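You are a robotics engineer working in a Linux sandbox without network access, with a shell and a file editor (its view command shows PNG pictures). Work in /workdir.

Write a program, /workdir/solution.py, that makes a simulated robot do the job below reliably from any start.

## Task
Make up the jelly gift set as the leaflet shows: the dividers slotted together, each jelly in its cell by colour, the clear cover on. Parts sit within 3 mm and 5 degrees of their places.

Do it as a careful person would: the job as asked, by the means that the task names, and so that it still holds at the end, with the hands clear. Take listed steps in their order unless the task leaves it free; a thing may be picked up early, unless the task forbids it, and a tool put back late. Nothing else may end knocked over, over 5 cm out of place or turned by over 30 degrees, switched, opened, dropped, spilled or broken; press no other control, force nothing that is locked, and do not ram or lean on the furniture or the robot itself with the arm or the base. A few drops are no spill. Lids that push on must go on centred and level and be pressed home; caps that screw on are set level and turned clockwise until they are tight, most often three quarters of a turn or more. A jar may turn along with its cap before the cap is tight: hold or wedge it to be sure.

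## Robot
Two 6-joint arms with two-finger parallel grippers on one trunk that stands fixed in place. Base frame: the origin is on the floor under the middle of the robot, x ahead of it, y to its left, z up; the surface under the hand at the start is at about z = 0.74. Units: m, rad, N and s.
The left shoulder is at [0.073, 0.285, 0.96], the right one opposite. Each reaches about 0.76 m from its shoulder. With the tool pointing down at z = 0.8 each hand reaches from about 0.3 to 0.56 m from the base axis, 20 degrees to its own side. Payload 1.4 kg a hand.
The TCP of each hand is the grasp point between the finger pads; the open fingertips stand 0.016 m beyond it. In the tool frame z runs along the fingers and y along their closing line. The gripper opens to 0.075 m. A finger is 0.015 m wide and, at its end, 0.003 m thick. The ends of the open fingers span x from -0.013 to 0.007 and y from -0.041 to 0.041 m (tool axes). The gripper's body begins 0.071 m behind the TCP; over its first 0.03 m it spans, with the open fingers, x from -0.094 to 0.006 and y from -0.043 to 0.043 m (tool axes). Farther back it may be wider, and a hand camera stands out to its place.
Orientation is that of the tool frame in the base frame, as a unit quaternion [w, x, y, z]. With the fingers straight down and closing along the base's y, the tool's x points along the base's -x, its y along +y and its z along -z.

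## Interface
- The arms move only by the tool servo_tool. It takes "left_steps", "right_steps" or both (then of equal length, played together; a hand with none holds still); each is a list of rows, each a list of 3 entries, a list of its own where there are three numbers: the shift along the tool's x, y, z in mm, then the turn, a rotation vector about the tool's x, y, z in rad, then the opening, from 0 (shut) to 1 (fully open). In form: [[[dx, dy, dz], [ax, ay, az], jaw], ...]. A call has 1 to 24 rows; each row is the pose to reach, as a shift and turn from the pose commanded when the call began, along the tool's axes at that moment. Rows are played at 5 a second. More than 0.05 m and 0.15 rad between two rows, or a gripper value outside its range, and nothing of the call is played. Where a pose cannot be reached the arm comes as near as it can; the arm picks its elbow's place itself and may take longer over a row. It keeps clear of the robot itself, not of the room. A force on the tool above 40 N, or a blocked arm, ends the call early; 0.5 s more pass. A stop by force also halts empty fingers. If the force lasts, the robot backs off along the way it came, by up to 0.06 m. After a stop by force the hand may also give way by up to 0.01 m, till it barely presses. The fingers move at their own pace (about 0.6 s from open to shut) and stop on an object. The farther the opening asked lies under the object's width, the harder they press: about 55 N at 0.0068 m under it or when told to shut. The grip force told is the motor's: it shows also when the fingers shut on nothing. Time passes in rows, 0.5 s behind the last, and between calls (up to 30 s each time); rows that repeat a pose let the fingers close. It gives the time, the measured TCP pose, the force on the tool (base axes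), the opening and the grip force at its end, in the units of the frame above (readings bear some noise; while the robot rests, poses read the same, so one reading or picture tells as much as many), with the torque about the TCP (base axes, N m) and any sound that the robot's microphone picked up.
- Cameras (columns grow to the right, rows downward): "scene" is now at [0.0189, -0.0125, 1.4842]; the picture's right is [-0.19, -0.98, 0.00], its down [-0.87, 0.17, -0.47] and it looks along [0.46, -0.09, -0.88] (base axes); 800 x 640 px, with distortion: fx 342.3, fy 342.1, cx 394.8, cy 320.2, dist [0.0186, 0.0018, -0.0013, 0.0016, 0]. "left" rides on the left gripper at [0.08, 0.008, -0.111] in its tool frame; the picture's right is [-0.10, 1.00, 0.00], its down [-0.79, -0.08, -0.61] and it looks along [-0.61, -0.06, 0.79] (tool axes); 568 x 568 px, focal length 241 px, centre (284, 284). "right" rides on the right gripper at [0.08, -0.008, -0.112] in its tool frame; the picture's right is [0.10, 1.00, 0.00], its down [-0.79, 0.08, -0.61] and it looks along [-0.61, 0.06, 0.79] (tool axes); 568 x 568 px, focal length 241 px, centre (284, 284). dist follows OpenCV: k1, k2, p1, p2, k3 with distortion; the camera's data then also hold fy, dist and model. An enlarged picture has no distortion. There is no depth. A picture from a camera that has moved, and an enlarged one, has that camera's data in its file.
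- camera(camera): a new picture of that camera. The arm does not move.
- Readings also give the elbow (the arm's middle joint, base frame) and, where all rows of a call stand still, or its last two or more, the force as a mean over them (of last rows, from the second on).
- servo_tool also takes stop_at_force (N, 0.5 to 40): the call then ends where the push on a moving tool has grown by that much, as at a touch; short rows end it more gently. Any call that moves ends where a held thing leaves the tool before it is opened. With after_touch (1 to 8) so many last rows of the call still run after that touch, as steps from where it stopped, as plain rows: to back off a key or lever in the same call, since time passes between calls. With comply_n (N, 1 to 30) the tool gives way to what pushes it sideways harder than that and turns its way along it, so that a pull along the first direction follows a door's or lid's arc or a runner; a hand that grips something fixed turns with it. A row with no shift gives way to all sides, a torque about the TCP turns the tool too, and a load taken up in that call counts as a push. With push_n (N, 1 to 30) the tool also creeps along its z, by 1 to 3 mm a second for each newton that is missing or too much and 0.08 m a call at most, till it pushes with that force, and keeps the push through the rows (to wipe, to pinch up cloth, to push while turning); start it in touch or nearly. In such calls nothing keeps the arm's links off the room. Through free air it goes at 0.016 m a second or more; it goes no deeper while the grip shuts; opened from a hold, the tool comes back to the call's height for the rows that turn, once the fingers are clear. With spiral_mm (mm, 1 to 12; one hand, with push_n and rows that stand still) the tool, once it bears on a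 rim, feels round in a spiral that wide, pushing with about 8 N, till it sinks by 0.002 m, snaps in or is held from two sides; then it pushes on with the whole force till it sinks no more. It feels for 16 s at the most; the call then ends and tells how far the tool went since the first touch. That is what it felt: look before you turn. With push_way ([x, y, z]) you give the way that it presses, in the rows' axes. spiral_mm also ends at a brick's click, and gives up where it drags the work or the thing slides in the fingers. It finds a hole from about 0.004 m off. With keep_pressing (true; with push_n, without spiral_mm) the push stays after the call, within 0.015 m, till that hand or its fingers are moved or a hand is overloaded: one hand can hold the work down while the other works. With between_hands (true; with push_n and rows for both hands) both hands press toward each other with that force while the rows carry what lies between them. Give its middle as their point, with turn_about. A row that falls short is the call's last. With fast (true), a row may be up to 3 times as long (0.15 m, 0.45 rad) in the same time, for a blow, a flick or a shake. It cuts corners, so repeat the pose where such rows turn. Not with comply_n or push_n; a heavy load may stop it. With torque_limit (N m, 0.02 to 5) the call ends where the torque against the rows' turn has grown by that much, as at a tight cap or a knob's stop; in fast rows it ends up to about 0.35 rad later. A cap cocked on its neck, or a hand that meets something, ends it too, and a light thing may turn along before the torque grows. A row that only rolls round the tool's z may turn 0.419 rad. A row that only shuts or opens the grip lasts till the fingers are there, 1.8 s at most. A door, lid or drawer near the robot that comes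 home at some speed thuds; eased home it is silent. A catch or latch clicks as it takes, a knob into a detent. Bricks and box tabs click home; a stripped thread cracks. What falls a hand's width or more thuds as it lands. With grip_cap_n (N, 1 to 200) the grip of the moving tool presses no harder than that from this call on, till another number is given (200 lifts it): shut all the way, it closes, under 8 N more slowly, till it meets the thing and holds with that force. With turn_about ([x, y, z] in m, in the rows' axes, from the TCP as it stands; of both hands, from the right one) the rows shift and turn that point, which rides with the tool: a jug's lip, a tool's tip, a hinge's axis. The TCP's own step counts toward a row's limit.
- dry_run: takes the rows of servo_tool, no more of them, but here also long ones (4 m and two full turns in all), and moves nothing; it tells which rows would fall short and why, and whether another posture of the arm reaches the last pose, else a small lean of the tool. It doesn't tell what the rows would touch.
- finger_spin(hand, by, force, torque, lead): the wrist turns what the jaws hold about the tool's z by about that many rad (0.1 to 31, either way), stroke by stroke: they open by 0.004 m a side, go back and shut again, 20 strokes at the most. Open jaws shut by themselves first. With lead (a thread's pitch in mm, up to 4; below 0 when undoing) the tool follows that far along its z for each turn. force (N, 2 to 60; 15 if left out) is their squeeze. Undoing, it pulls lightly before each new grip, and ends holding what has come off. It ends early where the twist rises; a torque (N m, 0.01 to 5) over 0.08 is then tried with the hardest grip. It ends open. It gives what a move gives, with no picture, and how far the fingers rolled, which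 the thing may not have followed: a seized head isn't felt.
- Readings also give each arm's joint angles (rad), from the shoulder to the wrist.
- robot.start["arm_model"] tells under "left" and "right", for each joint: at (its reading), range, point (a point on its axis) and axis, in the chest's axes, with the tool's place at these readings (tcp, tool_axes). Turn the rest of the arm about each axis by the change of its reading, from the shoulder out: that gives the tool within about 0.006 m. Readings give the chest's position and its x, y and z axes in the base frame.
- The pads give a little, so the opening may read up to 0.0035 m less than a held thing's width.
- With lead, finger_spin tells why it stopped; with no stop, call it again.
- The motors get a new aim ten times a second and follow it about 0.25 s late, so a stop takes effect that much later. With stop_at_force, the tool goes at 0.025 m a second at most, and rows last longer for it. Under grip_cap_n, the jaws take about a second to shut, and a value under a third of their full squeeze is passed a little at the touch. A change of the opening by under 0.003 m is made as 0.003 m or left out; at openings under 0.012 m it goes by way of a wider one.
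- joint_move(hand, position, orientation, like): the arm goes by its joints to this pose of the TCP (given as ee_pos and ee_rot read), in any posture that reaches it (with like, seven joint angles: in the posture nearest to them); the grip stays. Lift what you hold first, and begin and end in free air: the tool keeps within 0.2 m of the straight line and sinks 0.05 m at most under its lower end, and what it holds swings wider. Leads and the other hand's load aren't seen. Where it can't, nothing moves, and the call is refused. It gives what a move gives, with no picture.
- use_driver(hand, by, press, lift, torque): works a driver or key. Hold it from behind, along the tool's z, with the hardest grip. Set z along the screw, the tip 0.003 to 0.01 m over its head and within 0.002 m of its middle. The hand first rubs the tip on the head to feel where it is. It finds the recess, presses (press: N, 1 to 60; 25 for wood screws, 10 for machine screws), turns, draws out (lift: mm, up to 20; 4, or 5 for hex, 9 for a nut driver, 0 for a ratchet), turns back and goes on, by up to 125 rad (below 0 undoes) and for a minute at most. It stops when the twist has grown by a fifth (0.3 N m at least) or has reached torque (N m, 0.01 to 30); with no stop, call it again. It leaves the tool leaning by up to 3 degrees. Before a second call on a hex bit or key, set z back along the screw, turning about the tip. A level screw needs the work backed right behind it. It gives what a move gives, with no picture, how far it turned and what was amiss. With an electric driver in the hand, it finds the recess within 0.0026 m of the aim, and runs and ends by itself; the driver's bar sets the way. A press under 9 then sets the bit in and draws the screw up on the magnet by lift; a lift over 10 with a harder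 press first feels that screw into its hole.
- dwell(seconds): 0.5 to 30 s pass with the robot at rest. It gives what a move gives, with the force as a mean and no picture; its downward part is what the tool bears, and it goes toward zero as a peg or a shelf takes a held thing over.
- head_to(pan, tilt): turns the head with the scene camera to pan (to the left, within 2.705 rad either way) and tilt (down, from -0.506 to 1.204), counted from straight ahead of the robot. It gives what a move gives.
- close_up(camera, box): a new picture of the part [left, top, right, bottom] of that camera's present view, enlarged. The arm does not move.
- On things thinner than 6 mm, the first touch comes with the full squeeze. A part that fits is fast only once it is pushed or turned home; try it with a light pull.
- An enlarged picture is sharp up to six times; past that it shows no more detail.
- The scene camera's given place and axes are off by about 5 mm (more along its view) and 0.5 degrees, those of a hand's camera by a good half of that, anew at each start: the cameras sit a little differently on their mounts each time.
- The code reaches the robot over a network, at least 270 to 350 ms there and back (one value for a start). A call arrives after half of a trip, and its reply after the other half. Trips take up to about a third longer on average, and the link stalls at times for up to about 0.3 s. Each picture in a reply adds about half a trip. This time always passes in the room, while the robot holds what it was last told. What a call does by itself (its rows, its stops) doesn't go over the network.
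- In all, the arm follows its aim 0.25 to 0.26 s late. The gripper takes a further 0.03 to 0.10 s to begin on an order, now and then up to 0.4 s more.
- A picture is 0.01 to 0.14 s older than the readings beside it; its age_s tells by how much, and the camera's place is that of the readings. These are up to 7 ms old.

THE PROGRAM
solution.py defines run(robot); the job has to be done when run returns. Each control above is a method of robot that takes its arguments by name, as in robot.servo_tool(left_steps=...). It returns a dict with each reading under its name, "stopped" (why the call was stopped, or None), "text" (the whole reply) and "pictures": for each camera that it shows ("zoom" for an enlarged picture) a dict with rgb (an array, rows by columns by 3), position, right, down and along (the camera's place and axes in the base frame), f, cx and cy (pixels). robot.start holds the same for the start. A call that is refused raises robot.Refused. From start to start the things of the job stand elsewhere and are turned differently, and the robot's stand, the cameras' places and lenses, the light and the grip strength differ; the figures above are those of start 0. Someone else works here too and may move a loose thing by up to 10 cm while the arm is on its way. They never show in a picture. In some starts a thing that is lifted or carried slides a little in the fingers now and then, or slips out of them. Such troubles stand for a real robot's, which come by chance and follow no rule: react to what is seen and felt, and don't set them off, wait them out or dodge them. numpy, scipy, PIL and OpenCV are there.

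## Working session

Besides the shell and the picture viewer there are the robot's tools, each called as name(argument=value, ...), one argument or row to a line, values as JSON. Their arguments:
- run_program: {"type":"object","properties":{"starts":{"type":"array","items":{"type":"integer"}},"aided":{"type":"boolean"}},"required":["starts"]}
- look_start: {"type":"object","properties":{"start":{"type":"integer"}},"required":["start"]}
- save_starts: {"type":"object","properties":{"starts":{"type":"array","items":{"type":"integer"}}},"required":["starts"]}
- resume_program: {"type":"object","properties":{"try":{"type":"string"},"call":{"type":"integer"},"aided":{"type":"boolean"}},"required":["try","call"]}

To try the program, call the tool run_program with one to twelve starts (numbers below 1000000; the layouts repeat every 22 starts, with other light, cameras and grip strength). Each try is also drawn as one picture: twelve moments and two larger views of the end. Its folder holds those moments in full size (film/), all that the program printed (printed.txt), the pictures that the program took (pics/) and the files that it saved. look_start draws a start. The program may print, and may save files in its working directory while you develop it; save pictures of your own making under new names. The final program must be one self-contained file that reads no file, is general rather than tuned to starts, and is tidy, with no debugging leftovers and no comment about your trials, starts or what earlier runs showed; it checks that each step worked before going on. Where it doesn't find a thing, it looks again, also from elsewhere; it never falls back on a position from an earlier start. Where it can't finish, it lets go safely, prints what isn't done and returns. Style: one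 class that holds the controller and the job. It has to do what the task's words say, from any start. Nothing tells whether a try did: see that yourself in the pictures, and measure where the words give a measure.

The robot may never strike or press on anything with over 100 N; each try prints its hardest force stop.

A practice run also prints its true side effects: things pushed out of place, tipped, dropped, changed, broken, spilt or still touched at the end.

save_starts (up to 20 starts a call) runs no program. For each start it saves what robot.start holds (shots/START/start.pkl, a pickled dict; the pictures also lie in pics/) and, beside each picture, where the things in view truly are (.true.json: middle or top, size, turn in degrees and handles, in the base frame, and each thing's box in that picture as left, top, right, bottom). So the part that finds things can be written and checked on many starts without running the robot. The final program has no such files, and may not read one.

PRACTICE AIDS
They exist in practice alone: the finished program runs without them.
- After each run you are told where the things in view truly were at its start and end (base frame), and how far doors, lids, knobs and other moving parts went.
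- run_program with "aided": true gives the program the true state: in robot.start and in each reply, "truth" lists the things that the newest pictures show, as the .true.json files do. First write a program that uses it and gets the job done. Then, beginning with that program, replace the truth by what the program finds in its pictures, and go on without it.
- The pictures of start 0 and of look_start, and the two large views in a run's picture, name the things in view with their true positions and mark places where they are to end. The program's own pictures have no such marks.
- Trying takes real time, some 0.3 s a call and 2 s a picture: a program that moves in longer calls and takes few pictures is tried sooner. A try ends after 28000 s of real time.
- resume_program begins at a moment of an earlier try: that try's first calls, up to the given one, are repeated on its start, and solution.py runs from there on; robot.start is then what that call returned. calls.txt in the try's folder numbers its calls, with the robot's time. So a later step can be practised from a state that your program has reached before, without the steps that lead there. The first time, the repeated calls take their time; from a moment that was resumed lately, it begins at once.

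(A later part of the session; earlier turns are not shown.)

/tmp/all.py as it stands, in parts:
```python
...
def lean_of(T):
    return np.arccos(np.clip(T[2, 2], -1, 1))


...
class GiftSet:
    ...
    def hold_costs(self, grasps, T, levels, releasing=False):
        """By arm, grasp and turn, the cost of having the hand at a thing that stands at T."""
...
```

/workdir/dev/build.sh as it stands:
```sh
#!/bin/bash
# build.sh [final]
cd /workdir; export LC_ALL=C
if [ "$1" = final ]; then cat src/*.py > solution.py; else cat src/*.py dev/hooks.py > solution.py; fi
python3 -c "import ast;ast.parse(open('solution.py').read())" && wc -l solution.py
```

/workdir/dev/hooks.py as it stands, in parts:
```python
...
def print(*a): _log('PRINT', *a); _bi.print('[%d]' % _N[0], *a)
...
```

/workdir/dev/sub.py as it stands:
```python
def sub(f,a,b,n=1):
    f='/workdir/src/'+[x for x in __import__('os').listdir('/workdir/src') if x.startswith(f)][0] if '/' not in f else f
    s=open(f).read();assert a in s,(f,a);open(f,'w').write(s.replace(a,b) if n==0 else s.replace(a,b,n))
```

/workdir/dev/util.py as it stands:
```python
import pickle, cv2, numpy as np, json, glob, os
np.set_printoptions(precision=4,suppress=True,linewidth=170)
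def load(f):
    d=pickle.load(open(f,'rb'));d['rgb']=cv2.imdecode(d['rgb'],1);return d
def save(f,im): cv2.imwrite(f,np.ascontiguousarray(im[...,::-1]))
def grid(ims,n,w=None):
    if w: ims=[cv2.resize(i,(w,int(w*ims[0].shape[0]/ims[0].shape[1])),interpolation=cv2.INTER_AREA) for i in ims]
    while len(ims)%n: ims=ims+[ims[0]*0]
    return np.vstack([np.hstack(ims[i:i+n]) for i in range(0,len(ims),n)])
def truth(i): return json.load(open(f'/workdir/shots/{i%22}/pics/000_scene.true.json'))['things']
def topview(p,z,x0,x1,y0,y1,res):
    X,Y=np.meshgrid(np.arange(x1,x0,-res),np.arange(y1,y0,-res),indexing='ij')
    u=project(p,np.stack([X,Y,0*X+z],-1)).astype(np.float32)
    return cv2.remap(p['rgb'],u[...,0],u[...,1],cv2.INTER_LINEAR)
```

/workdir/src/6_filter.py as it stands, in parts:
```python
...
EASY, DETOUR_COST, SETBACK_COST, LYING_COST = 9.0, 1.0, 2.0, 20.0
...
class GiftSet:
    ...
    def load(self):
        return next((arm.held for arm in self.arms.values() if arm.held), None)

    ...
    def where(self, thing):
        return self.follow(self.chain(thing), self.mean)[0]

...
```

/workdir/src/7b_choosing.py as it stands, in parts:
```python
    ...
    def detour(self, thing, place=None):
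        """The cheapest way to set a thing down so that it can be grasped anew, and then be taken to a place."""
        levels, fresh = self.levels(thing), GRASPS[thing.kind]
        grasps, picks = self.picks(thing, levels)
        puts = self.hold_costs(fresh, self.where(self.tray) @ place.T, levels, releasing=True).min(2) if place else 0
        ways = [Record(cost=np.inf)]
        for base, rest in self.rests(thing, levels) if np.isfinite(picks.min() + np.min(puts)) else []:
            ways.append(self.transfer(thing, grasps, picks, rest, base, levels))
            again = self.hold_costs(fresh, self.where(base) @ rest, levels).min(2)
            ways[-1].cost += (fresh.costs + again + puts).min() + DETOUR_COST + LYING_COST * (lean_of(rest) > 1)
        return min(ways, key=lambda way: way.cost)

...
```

run_program(
  starts=[51,45,49,54],
  aided=true,
)

```text
start 51: the program ran to its end; ended at 99 s after 48 calls; force stops 0; side effects: none; picture: runs/021_start51/film.png
truly, at the start (base frame, m): wooden gift tray middle [0.518, -0.04, 0.757], turned -95.0 degrees; long divider middle [0.338, -0.04, 0.762], turned -80.0 degrees; long divider middle [0.373, -0.034, 0.762], turned -80.0 degrees; short divider middle [0.291, 0.232, 0.762], turned -88.0 degrees; short divider middle [0.327, 0.233, 0.762], turned -88.0 degrees; short divider middle [0.363, 0.235, 0.762], turned -88.0 degrees; orange jelly middle [0.298, -0.288, 0.762], turned -112.0 degrees; purple jelly middle [0.339, -0.195, 0.762], turned -100.0 degrees; green jelly middle [0.576, -0.248, 0.762], turned -35.0 degrees; pink jelly middle [0.302, -0.393, 0.762], turned -59.0 degrees; yellow jelly middle [0.511, -0.421, 0.762], turned -67.0 degrees; red jelly middle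 [0.59, -0.389, 0.762], turned 89.0 degrees; red jelly middle [0.436, -0.502, 0.762], turned -79.0 degrees; yellow jelly middle [0.435, -0.412, 0.762], turned -84.0 degrees; pink jelly middle [0.469, -0.233, 0.762], turned 149.0 degrees; green jelly middle [0.348, -0.464, 0.762], turned -80.0 degrees
truly, at the end (base frame, m): wooden gift tray middle [0.518, -0.04, 0.757], turned -95.0 degrees; long divider middle [0.338, -0.04, 0.762], turned -80.0 degrees; long divider middle [0.373, -0.034, 0.762], turned -80.0 degrees; short divider middle [0.291, 0.232, 0.762], turned -88.0 degrees; short divider middle [0.327, 0.233, 0.762], turned -88.0 degrees; short divider middle [0.363, 0.235, 0.762], turned -88.0 degrees; orange jelly middle [0.298, -0.288, 0.762], turned -112.0 degrees; purple jelly middle [0.339, -0.195, 0.762], turned -100.0 degrees; green jelly middle [0.576, -0.248, 0.762], turned -35.0 degrees; pink jelly middle [0.302, -0.393, 0.762], turned -59.0 degrees; yellow jelly middle [0.511, -0.421, 0.762], turned -67.0 degrees; red jelly middle [0.59, -0.389, 0.762], turned 89.0 degrees; red jelly middle [0.436, -0.502, 0.762], turned -79.0 degrees; yellow jelly middle [0.435, -0.412, 0.762], turned -84.0 degrees; pink jelly middle [0.469, -0.233, 0.762], turned 149.0 degrees; green jelly middle [0.348, -0.464, 0.762], turned -80.0 degrees
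[38] stood 0 est-true (64.5 34.3 0.2) tilt 0.0/0
[43] stood 0 est-true (159.4 373.1 0.4) tilt 0.0/0
[48] stood 0 est-true (-3.1 -3.5 0.3) tilt 0.0/0
calls 48, 84 s, cpu 22 s; found 21; misfits co100.41 sh106.35 sh98.30 sh91.14 lo51.14 lo39.32 or78.00 or139.30 pu60.33 pu74.01 gr150.17 gr58.71 pi125.00 pi48.02 ye100.31 ye99.93 re147.24 re109.96

start 45: the program ran to its end; ended at 96 s after 48 calls; force stops 0; side effects: none; picture: runs/021_start45/film.png
truly, at the start (base frame, m): wooden gift tray middle [0.585, -0.025, 0.757], turned -86.0 degrees; long divider middle [0.362, -0.061, 0.762], turned -103.0 degrees; long divider middle [0.397, -0.068, 0.762], turned -103.0 degrees; short divider middle [0.345, 0.238, 0.762], turned -87.0 degrees; short divider middle [0.381, 0.24, 0.762], turned -87.0 degrees; short divider middle [0.417, 0.241, 0.762], turned -87.0 degrees; orange jelly middle [0.343, -0.314, 0.762], turned -106.0 degrees; purple jelly middle [0.401, -0.242, 0.762], turned -94.0 degrees; green jelly middle [0.605, -0.208, 0.762], turned -40.0 degrees; pink jelly middle [0.403, -0.393, 0.762], turned -84.0 degrees; yellow jelly middle [0.724, -0.37, 0.762], turned 83.0 degrees; red jelly middle [0.564, -0.304, 0.762], turned 120.0 degrees; red jelly middle [0.486, -0.468, 0.762], turned -80.0 degrees; yellow jelly middle [0.567, -0.394, 0.762], turned -102.0 degrees; pink jelly middle [0.467, -0.249, 0.762], turned -84.0 degrees; green jelly middle [0.411, -0.485, 0.762], turned -7.0 degrees
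truly, at the end (base frame, m): wooden gift tray middle [0.585, -0.025, 0.757], turned -86.0 degrees; long divider middle [0.362, -0.061, 0.762], turned -103.0 degrees; long divider middle [0.397, -0.068, 0.762], turned -103.0 degrees; short divider middle [0.345, 0.238, 0.762], turned -87.0 degrees; short divider middle [0.381, 0.24, 0.762], turned -87.0 degrees; short divider middle [0.417, 0.241, 0.762], turned -87.0 degrees; orange jelly middle [0.343, -0.314, 0.762], turned -106.0 degrees; purple jelly middle [0.401, -0.242, 0.762], turned -94.0 degrees; green jelly middle [0.605, -0.208, 0.762], turned -40.0 degrees; pink jelly middle [0.403, -0.393, 0.762], turned -84.0 degrees; yellow jelly middle [0.724, -0.37, 0.762], turned 83.0 degrees; red jelly middle [0.564, -0.304, 0.762], turned 120.0 degrees; red jelly middle [0.486, -0.468, 0.762], turned -80.0 degrees; yellow jelly middle [0.567, -0.394, 0.762], turned -102.0 degrees; pink jelly middle [0.467, -0.249, 0.762], turned -84.0 degrees; green jelly middle [0.411, -0.485, 0.762], turned -7.0 degrees
[38] stood 0 est-true (119.6 65.4 0.1) tilt 0.0/0
[43] stood 0 est-true (1.4 2.2 0.2) tilt 0.0/0
[48] stood 0 est-true (0.9 1.9 0.1) tilt 0.0/0
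calls 48, 81 s, cpu 22 s; found 21; misfits co111.41 sh105.37 sh97.17 sh89.79 lo66.61 lo55.73 or94.24 or101.94 pu101.98 pu76.42 gr164.67 gr54.60 pi76.87 pi126.17 ye96.61 ye98.60 re142.91 re84.59

start 49: the program ran to its end; ended at 280 s after 120 calls; force stops 0; side effects: none; picture: runs/021_start49/film.png
truly, at the start (base frame, m): wooden gift tray middle [0.535, -0.097, 0.757], turned -175.0 degrees; long divider middle [0.288, -0.128, 0.762], turned -92.0 degrees; long divider middle [0.324, -0.129, 0.762], turned -92.0 degrees; short divider middle [0.306, 0.128, 0.762], turned -109.0 degrees; short divider middle [0.34, 0.116, 0.762], turned -109.0 degrees; short divider middle [0.374, 0.105, 0.762], turned -109.0 degrees; orange jelly middle [0.401, -0.365, 0.762], turned -89.0 degrees; purple jelly middle [0.368, -0.298, 0.762], turned -108.0 degrees; green jelly middle [0.601, -0.256, 0.762], turned -166.0 degrees; pink jelly middle [0.298, -0.375, 0.762], turned -103.0 degrees; yellow jelly middle [0.668, -0.459, 0.762], turned -51.0 degrees; red jelly middle [0.57, -0.431, 0.762], turned -71.0 degrees; red jelly middle [0.33, -0.451, 0.762], turned -81.0 degrees; yellow jelly middle [0.455, -0.453, 0.762], turned -79.0 degrees; pink jelly middle [0.477, -0.258, 0.762], turned -93.0 degrees; green jelly middle [0.351, -0.542, 0.762], turned -118.0 degrees
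truly, at the end (base frame, m): wooden gift tray middle [0.535, -0.097, 0.757], turned -175.0 degrees; long divider middle [0.288, -0.128, 0.762], turned -92.0 degrees; long divider middle [0.324, -0.129, 0.762], turned -92.0 degrees; short divider middle [0.306, 0.128, 0.762], turned -109.0 degrees; short divider middle [0.34, 0.116, 0.762], turned -109.0 degrees; short divider middle [0.374, 0.105, 0.762], turned -109.0 degrees; orange jelly middle [0.401, -0.365, 0.762], turned -89.0 degrees; purple jelly middle [0.368, -0.298, 0.762], turned -108.0 degrees; green jelly middle [0.601, -0.256, 0.762], turned -166.0 degrees; pink jelly middle [0.298, -0.375, 0.762], turned -103.0 degrees; yellow jelly middle [0.668, -0.459, 0.762], turned -51.0 degrees; red jelly middle [0.57, -0.431, 0.762], turned -71.0 degrees; red jelly middle [0.33, -0.451, 0.762], turned -81.0 degrees; yellow jelly middle [0.307, 0.239, 0.762], turned -87.0 degrees; pink jelly middle [0.477, -0.258, 0.762], turned -93.0 degrees; green jelly middle [0.351, -0.542, 0.762], turned -118.0 degrees
[116] stood 1 est-true (2.0 0.6 0.2) tilt 0.0/0
[120] ~~~^^^^^
  File "solution.py", line 1488, in _lay_test
    t = _lay(job, rng); job.get_ready()
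  File "solution.py", line 1482, in _lay
    if ways: job.carry_out(ways[rng.integers(len(ways))])
             ~~~~~~~~~~~~~^^^^^^^^^^^^^^^^^^^^^^^^^^^^^^^
  File "solution.py", line 1433, in g
    r = f(self, *a, **k)
  File "solution.py", line 1345, in carry_out
    self.take(way)
    ~~~~~~~~~^^^^^
  File "solution.py", line 1257, in take
    self.come_down(arm, lambda: self.where(thing) @ way.grip, 0.002, thing)
    ~~~~~~~~~~~~~~^^^^^^^^^^^^^^^^^^^^^^^^^^^^^^^^^^^^^^^^^^^^^^^^^^^^^^^^^
  File "solution.py", line 1242, in come_down
    require(not stop, f"the {arm.hand} hand was stopped: {stop}")
    ~~~~~~~^^^^^^^^^^^^^^^^^^^^^^^^^^^^^^^^^^^^^^^^^^^^^^^^^^^^^^
  File "solution.py", line 651, in require
    raise RuntimeError(trouble)
RuntimeError: the right hand was stopped: out of reach

calls 120, 280 s, cpu 61 s; found 21; misfits co103.11 sh96.05 sh86.35 sh77.30 lo82.92 lo70.98 or104.07 or132.79 pu83.09 pu70.12 gr140.13 gr45.01 pi90.12 pi33.68 ye124.49 ye123.92 re131.15 re111.94

start 54: the program ran to its end; ended at 518 s after 255 calls; force stops 0; side effects: none; picture: runs/021_start54/film.png
truly, at the start (base frame, m): wooden gift tray middle [0.509, -0.066, 0.757], turned -90.0 degrees; long divider middle [0.3, -0.058, 0.762], turned -88.0 degrees; long divider middle [0.336, -0.057, 0.762], turned -88.0 degrees; short divider middle [0.315, 0.152, 0.762], turned -90.0 degrees; short divider middle [0.351, 0.152, 0.762], turned -90.0 degrees; short divider middle [0.387, 0.153, 0.762], turned -90.0 degrees; orange jelly middle [0.309, -0.308, 0.762], turned -87.0 degrees; purple jelly middle [0.336, -0.209, 0.762], turned -84.0 degrees; green jelly middle [0.517, -0.228, 0.762], turned 177.0 degrees; pink jelly middle [0.346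, -0.411, 0.762], turned -156.0 degrees; yellow jelly middle [0.668, -0.374, 0.762], turned 65.0 degrees; red jelly middle [0.65, -0.299, 0.762], turned 24.0 degrees; red jelly middle [0.377, -0.301, 0.762], turned -2.0 degrees; yellow jelly middle [0.542, -0.387, 0.762], turned -89.0 degrees; pink jelly middle [0.441, -0.237, 0.762], turned -85.0 degrees; green jelly middle [0.426, -0.466, 0.762], turned -110.0 degrees
truly, at the end (base frame, m): wooden gift tray middle [0.509, -0.066, 0.757], turned -90.0 degrees; long divider middle [0.3, -0.058, 0.762], turned -88.0 degrees; long divider middle [0.336, -0.057, 0.762], turned -88.0 degrees; short divider middle [0.315, 0.152, 0.762], turned -90.0 degrees; short divider middle [0.351, 0.152, 0.762], turned -90.0 degrees; short divider middle [0.387, 0.153, 0.762], turned -90.0 degrees; orange jelly middle [0.309, -0.308, 0.762], turned -87.0 degrees; purple jelly middle [0.346, -0.362, 0.762], turned -130.0 degrees; green jelly middle [0.517, -0.228, 0.762], turned 177.0 degrees; pink jelly middle [0.439, -0.374, 0.762], turned -153.0 degrees; yellow jelly middle [0.668, -0.374, 0.762], turned 65.0 degrees; red jelly middle [0.65, -0.299, 0.762], turned 24.0 degrees; red jelly middle [0.377, -0.301, 0.762], turned -2.0 degrees; yellow jelly middle [0.323, -0.5, 0.762], turned -104.0 degrees; pink jelly middle [0.441, -0.237, 0.762], turned -85.0 degrees; green jelly middle [0.426, -0.466, 0.762], turned -110.0 degrees
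[39] stood 0 est-true (-0.0 0.2 0.2) tilt 0.0/0
[141] stood 2 est-true (-0.8 0.9 0.3) tilt 0.0/0
[255] stood 1 est-true (0.3 0.6 -0.3) tilt 0.0/0
calls 255, 517 s, cpu 118 s; found 21; misfits co102.73 sh84.42 sh75.73 sh68.06 lo60.72 lo48.88 or72.31 or135.44 pu96.83 pu81.25 gr132.04 gr47.52 pi50.43 pi86.07 ye127.24 ye92.11 re83.11 re82.23
```

```bash
cd /workdir && W=140 dev/L 021_start49 34 125 'WAY|LAID|find|PRINT|FIT|reach'; W=140 dev/L 021_start54 39 260 'WAY|LAID|find|PRINT|reach' ; W=140 dev/L 021_start54 85 141 'see|miss' | uniq | cut -c1-120 | head -40; python3 - <<'E'
import pickle
R=pickle.load(open('runs/021_start49/rec.pkl','rb'));r=R[-1][2];print(r['right_joint angles'],[l for l in r['text'].split('\n') if 'reach' in l])
E
```

```text
57 FIT ye 121.55(-36.1 -362.8 -8.2)82.9 et (-0.5 0.1 -0.2) tilt 82.8/83
57 WAY yellow right cost 3.9 tilt 24 from (421 -455 766) to (460 -500 757) TABLE
80 FIT ye 138.93(-34.1 -415.3 -8.0)82.8 et (-1.1 1.4 -0.1) tilt 82.8/83
80 LAID yellow et (-1.1 1.4 -0.1) tilt 82.8/83
87 find yellow 75 [75, 72, 81] (454 -520 759) et (-0.4 1.3 -0.4) tilt 82.8/83
87 WAY yellow right cost 3.9 tilt 34 from (447 -542 767) to (300 240 740) TABLE
116 FIT ye 124.52(-114.0 355.7 -6.0)0.0 et (2.0 0.6 0.2) tilt 0.0/0
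116 PRINT stood 1 et (2.0 0.6 0.2) tilt 0.0/0
116 WAY yellow right cost 2.8 tilt 35 from (300 240 789) to (460 -500 757) TABLE
120 servo r 13 (-26.3 2.0 31.6) F(-0 -0 2) w55.9 right hand out of reach, approached as far as the arm can: row 6 (row 6: the arm would meet
120 PRINT ~~~^^^^^
39 find green 1 [88, 93, 94] (513 -224 762) et (-0.0 0.3 0.2) tilt 0.0/0
39 PRINT stood 0 et (-0.0 0.2 0.2) tilt 0.0/0
39 WAY yellow right cost 2.3 tilt 45 from (538 -385 788) to (520 -420 757) TABLE
63 WAY yellow right cost 6.0 tilt 8 from (510 -375 767) to (540 -460 757) TABLE
86 LAID yellow et (-2.3 0.6 -0.0) tilt 82.8/83
93 find yellow 75 [85, 80, 64] (543 -481 760) et (-0.3 0.4 0.2) tilt 82.0/83
93 WAY yellow right cost 27.8 tilt 16 from (542 -501 768) to (540 -440 757) TABLE
116 WAY yellow right cost 2.8 tilt 48 from (514 -480 764) to (320 -480 740) TABLE
141 PRINT stood 2 et (-0.8 0.9 0.3) tilt 0.0/0
141 WAY purple right cost 1.0 tilt 30 from (331 -208 789) to (560 -440 757) TABLE
164 WAY purple right cost 1.5 tilt 48 from (514 -454 764) to (580 -440 757) TABLE
186 LAID purple et (-1.2 0.6 -1.2) tilt 82.8/82
193 find purple 75 [44, 67, 88] (566 -459 760) et (0.1 -3.0 -1.0) tilt 82.3/82
196 find pink 1 [89, 83, 80] (433 -370 762) et (0.0 -0.2 0.0) tilt 0.0/0
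196 WAY purple right cost 2.8 tilt 48 from (553 -481 765) to (340 -360 740) TABLE
255 PRINT stood 1 et (0.3 0.6 -0.3) tilt 0.0/0
86 see r ye80
93 SURVEY missing []
96 see r ye65
98 see r ye62
98 miss (0.9 0.3)
100 see r ye*82
105 see slr tr-/87/- ye*81/71/60
109 see slr tr-/69/- ye*72/76/69
109 miss (0.9 1.5) h20.3 ih (0.9 0.1 1.0)(-0.2 -0.2 0.2) et (-1.6 1.0 -0.7) tilt 82.6/83
109 miss (0.9 9.5) h20.3 ih (0.9 0.1 1.0)(-0.2 -0.2 0.2) et (-1.6 1.0 -0.7) tilt 82.6/83
113 see slr tr-/65/- ye*68/70/81
113 miss (1.4 0.9) h10.2 ih (0.9 0.1 0.9)(-0.2 -0.2 0.2) et (-2.0 1.4 -0.7) tilt 82.6/83
116 see r ye64
120 see r tr51 ye98
122 see r tr88 ye95
122 miss (1.1 2.8)
124 see r tr87 ye*88
130 see slr tr-/66/- ye*92/100
134 see slr tr-/59/- ye*100/84
134 miss (0.9 0.8) h1.5 ih (1.9 -0.2 0.9)(-0.4 -0.2 0.1) et (-0.1 1.0 0.8) tilt 0.6/1
134 miss (0.9 7.9) h1.5 ih (1.9 -0.2 0.9)(-0.4 -0.2 0.1) et (-0.1 1.0 0.8) tilt 0.6/1
138 see slr tr-/60/- ye*85/100
138 miss (0.8 0.3) h-5.8 ih (2.0 -0.2 0.9)(-0.4 -0.2 0.1) et (-0.8 0.4 0.6) tilt 0.1/1
141 see r ye100
[1.372, 1.234, 0.0, 0.712, 0.915, 2.143, -1.998] ["right hand out of reach, approached as far as the arm can: row 6 (row 6: the arm would meet the robot's body; short by 0.007 m and 0.0 rad)"]
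```

```bash
cd /workdir && python3 - <<'E'
import pickle,glob,numpy as np
M={}
for d in sorted(glob.glob('runs/01[678]_*')):
    R=pickle.load(open(d+'/rec.pkl','rb'))
    M[d[-2:]]=[round(max(r[h+'_joint angles'][0] for n,k,r in R if n=='servo_tool'),2) for h in('left','right')]
print(np.sort([m[0] for m in M.values()])[-6:],np.sort([m[1] for m in M.values()])[-6:])
E
```

```text
[1.08 1.13 1.15 1.17 1.18 1.18] [1.14 1.14 1.14 1.15 1.15 1.22]
```

```bash
cd /workdir && python3 - <<'E'
exec(open('/workdir/dev/sub.py').read())
sub('7b','''            again = self.hold_costs(fresh, self.where(base) @ rest, levels).min(2)
            ways[-1].cost += (fresh.costs + again + puts).min() + DETOUR_COST + LYING_COST * (lean_of(rest) > 1)
''','''            T = self.where(base) @ rest
            onward = (fresh.costs + self.hold_costs(fresh, T, levels).min(2) + puts).min()
            away = np.linalg.norm((T - thing.home)[:2, 3])
            ways[-1].cost += onward + DETOUR_COST + LYING_COST * (lean_of(T) > 1) + 2 * away
''')
E
dev/build.sh; python3 dev/fake.py 1 | tail -2 | cut -c1-60; rm -rf dev/src_022; cp -r src dev/src_022
```

```text
1510 solution.py
[442] The gift set is made up.
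calls 442, 517 s, cpu 24 s; found 21; misfits co0.00 sh0.00 
```

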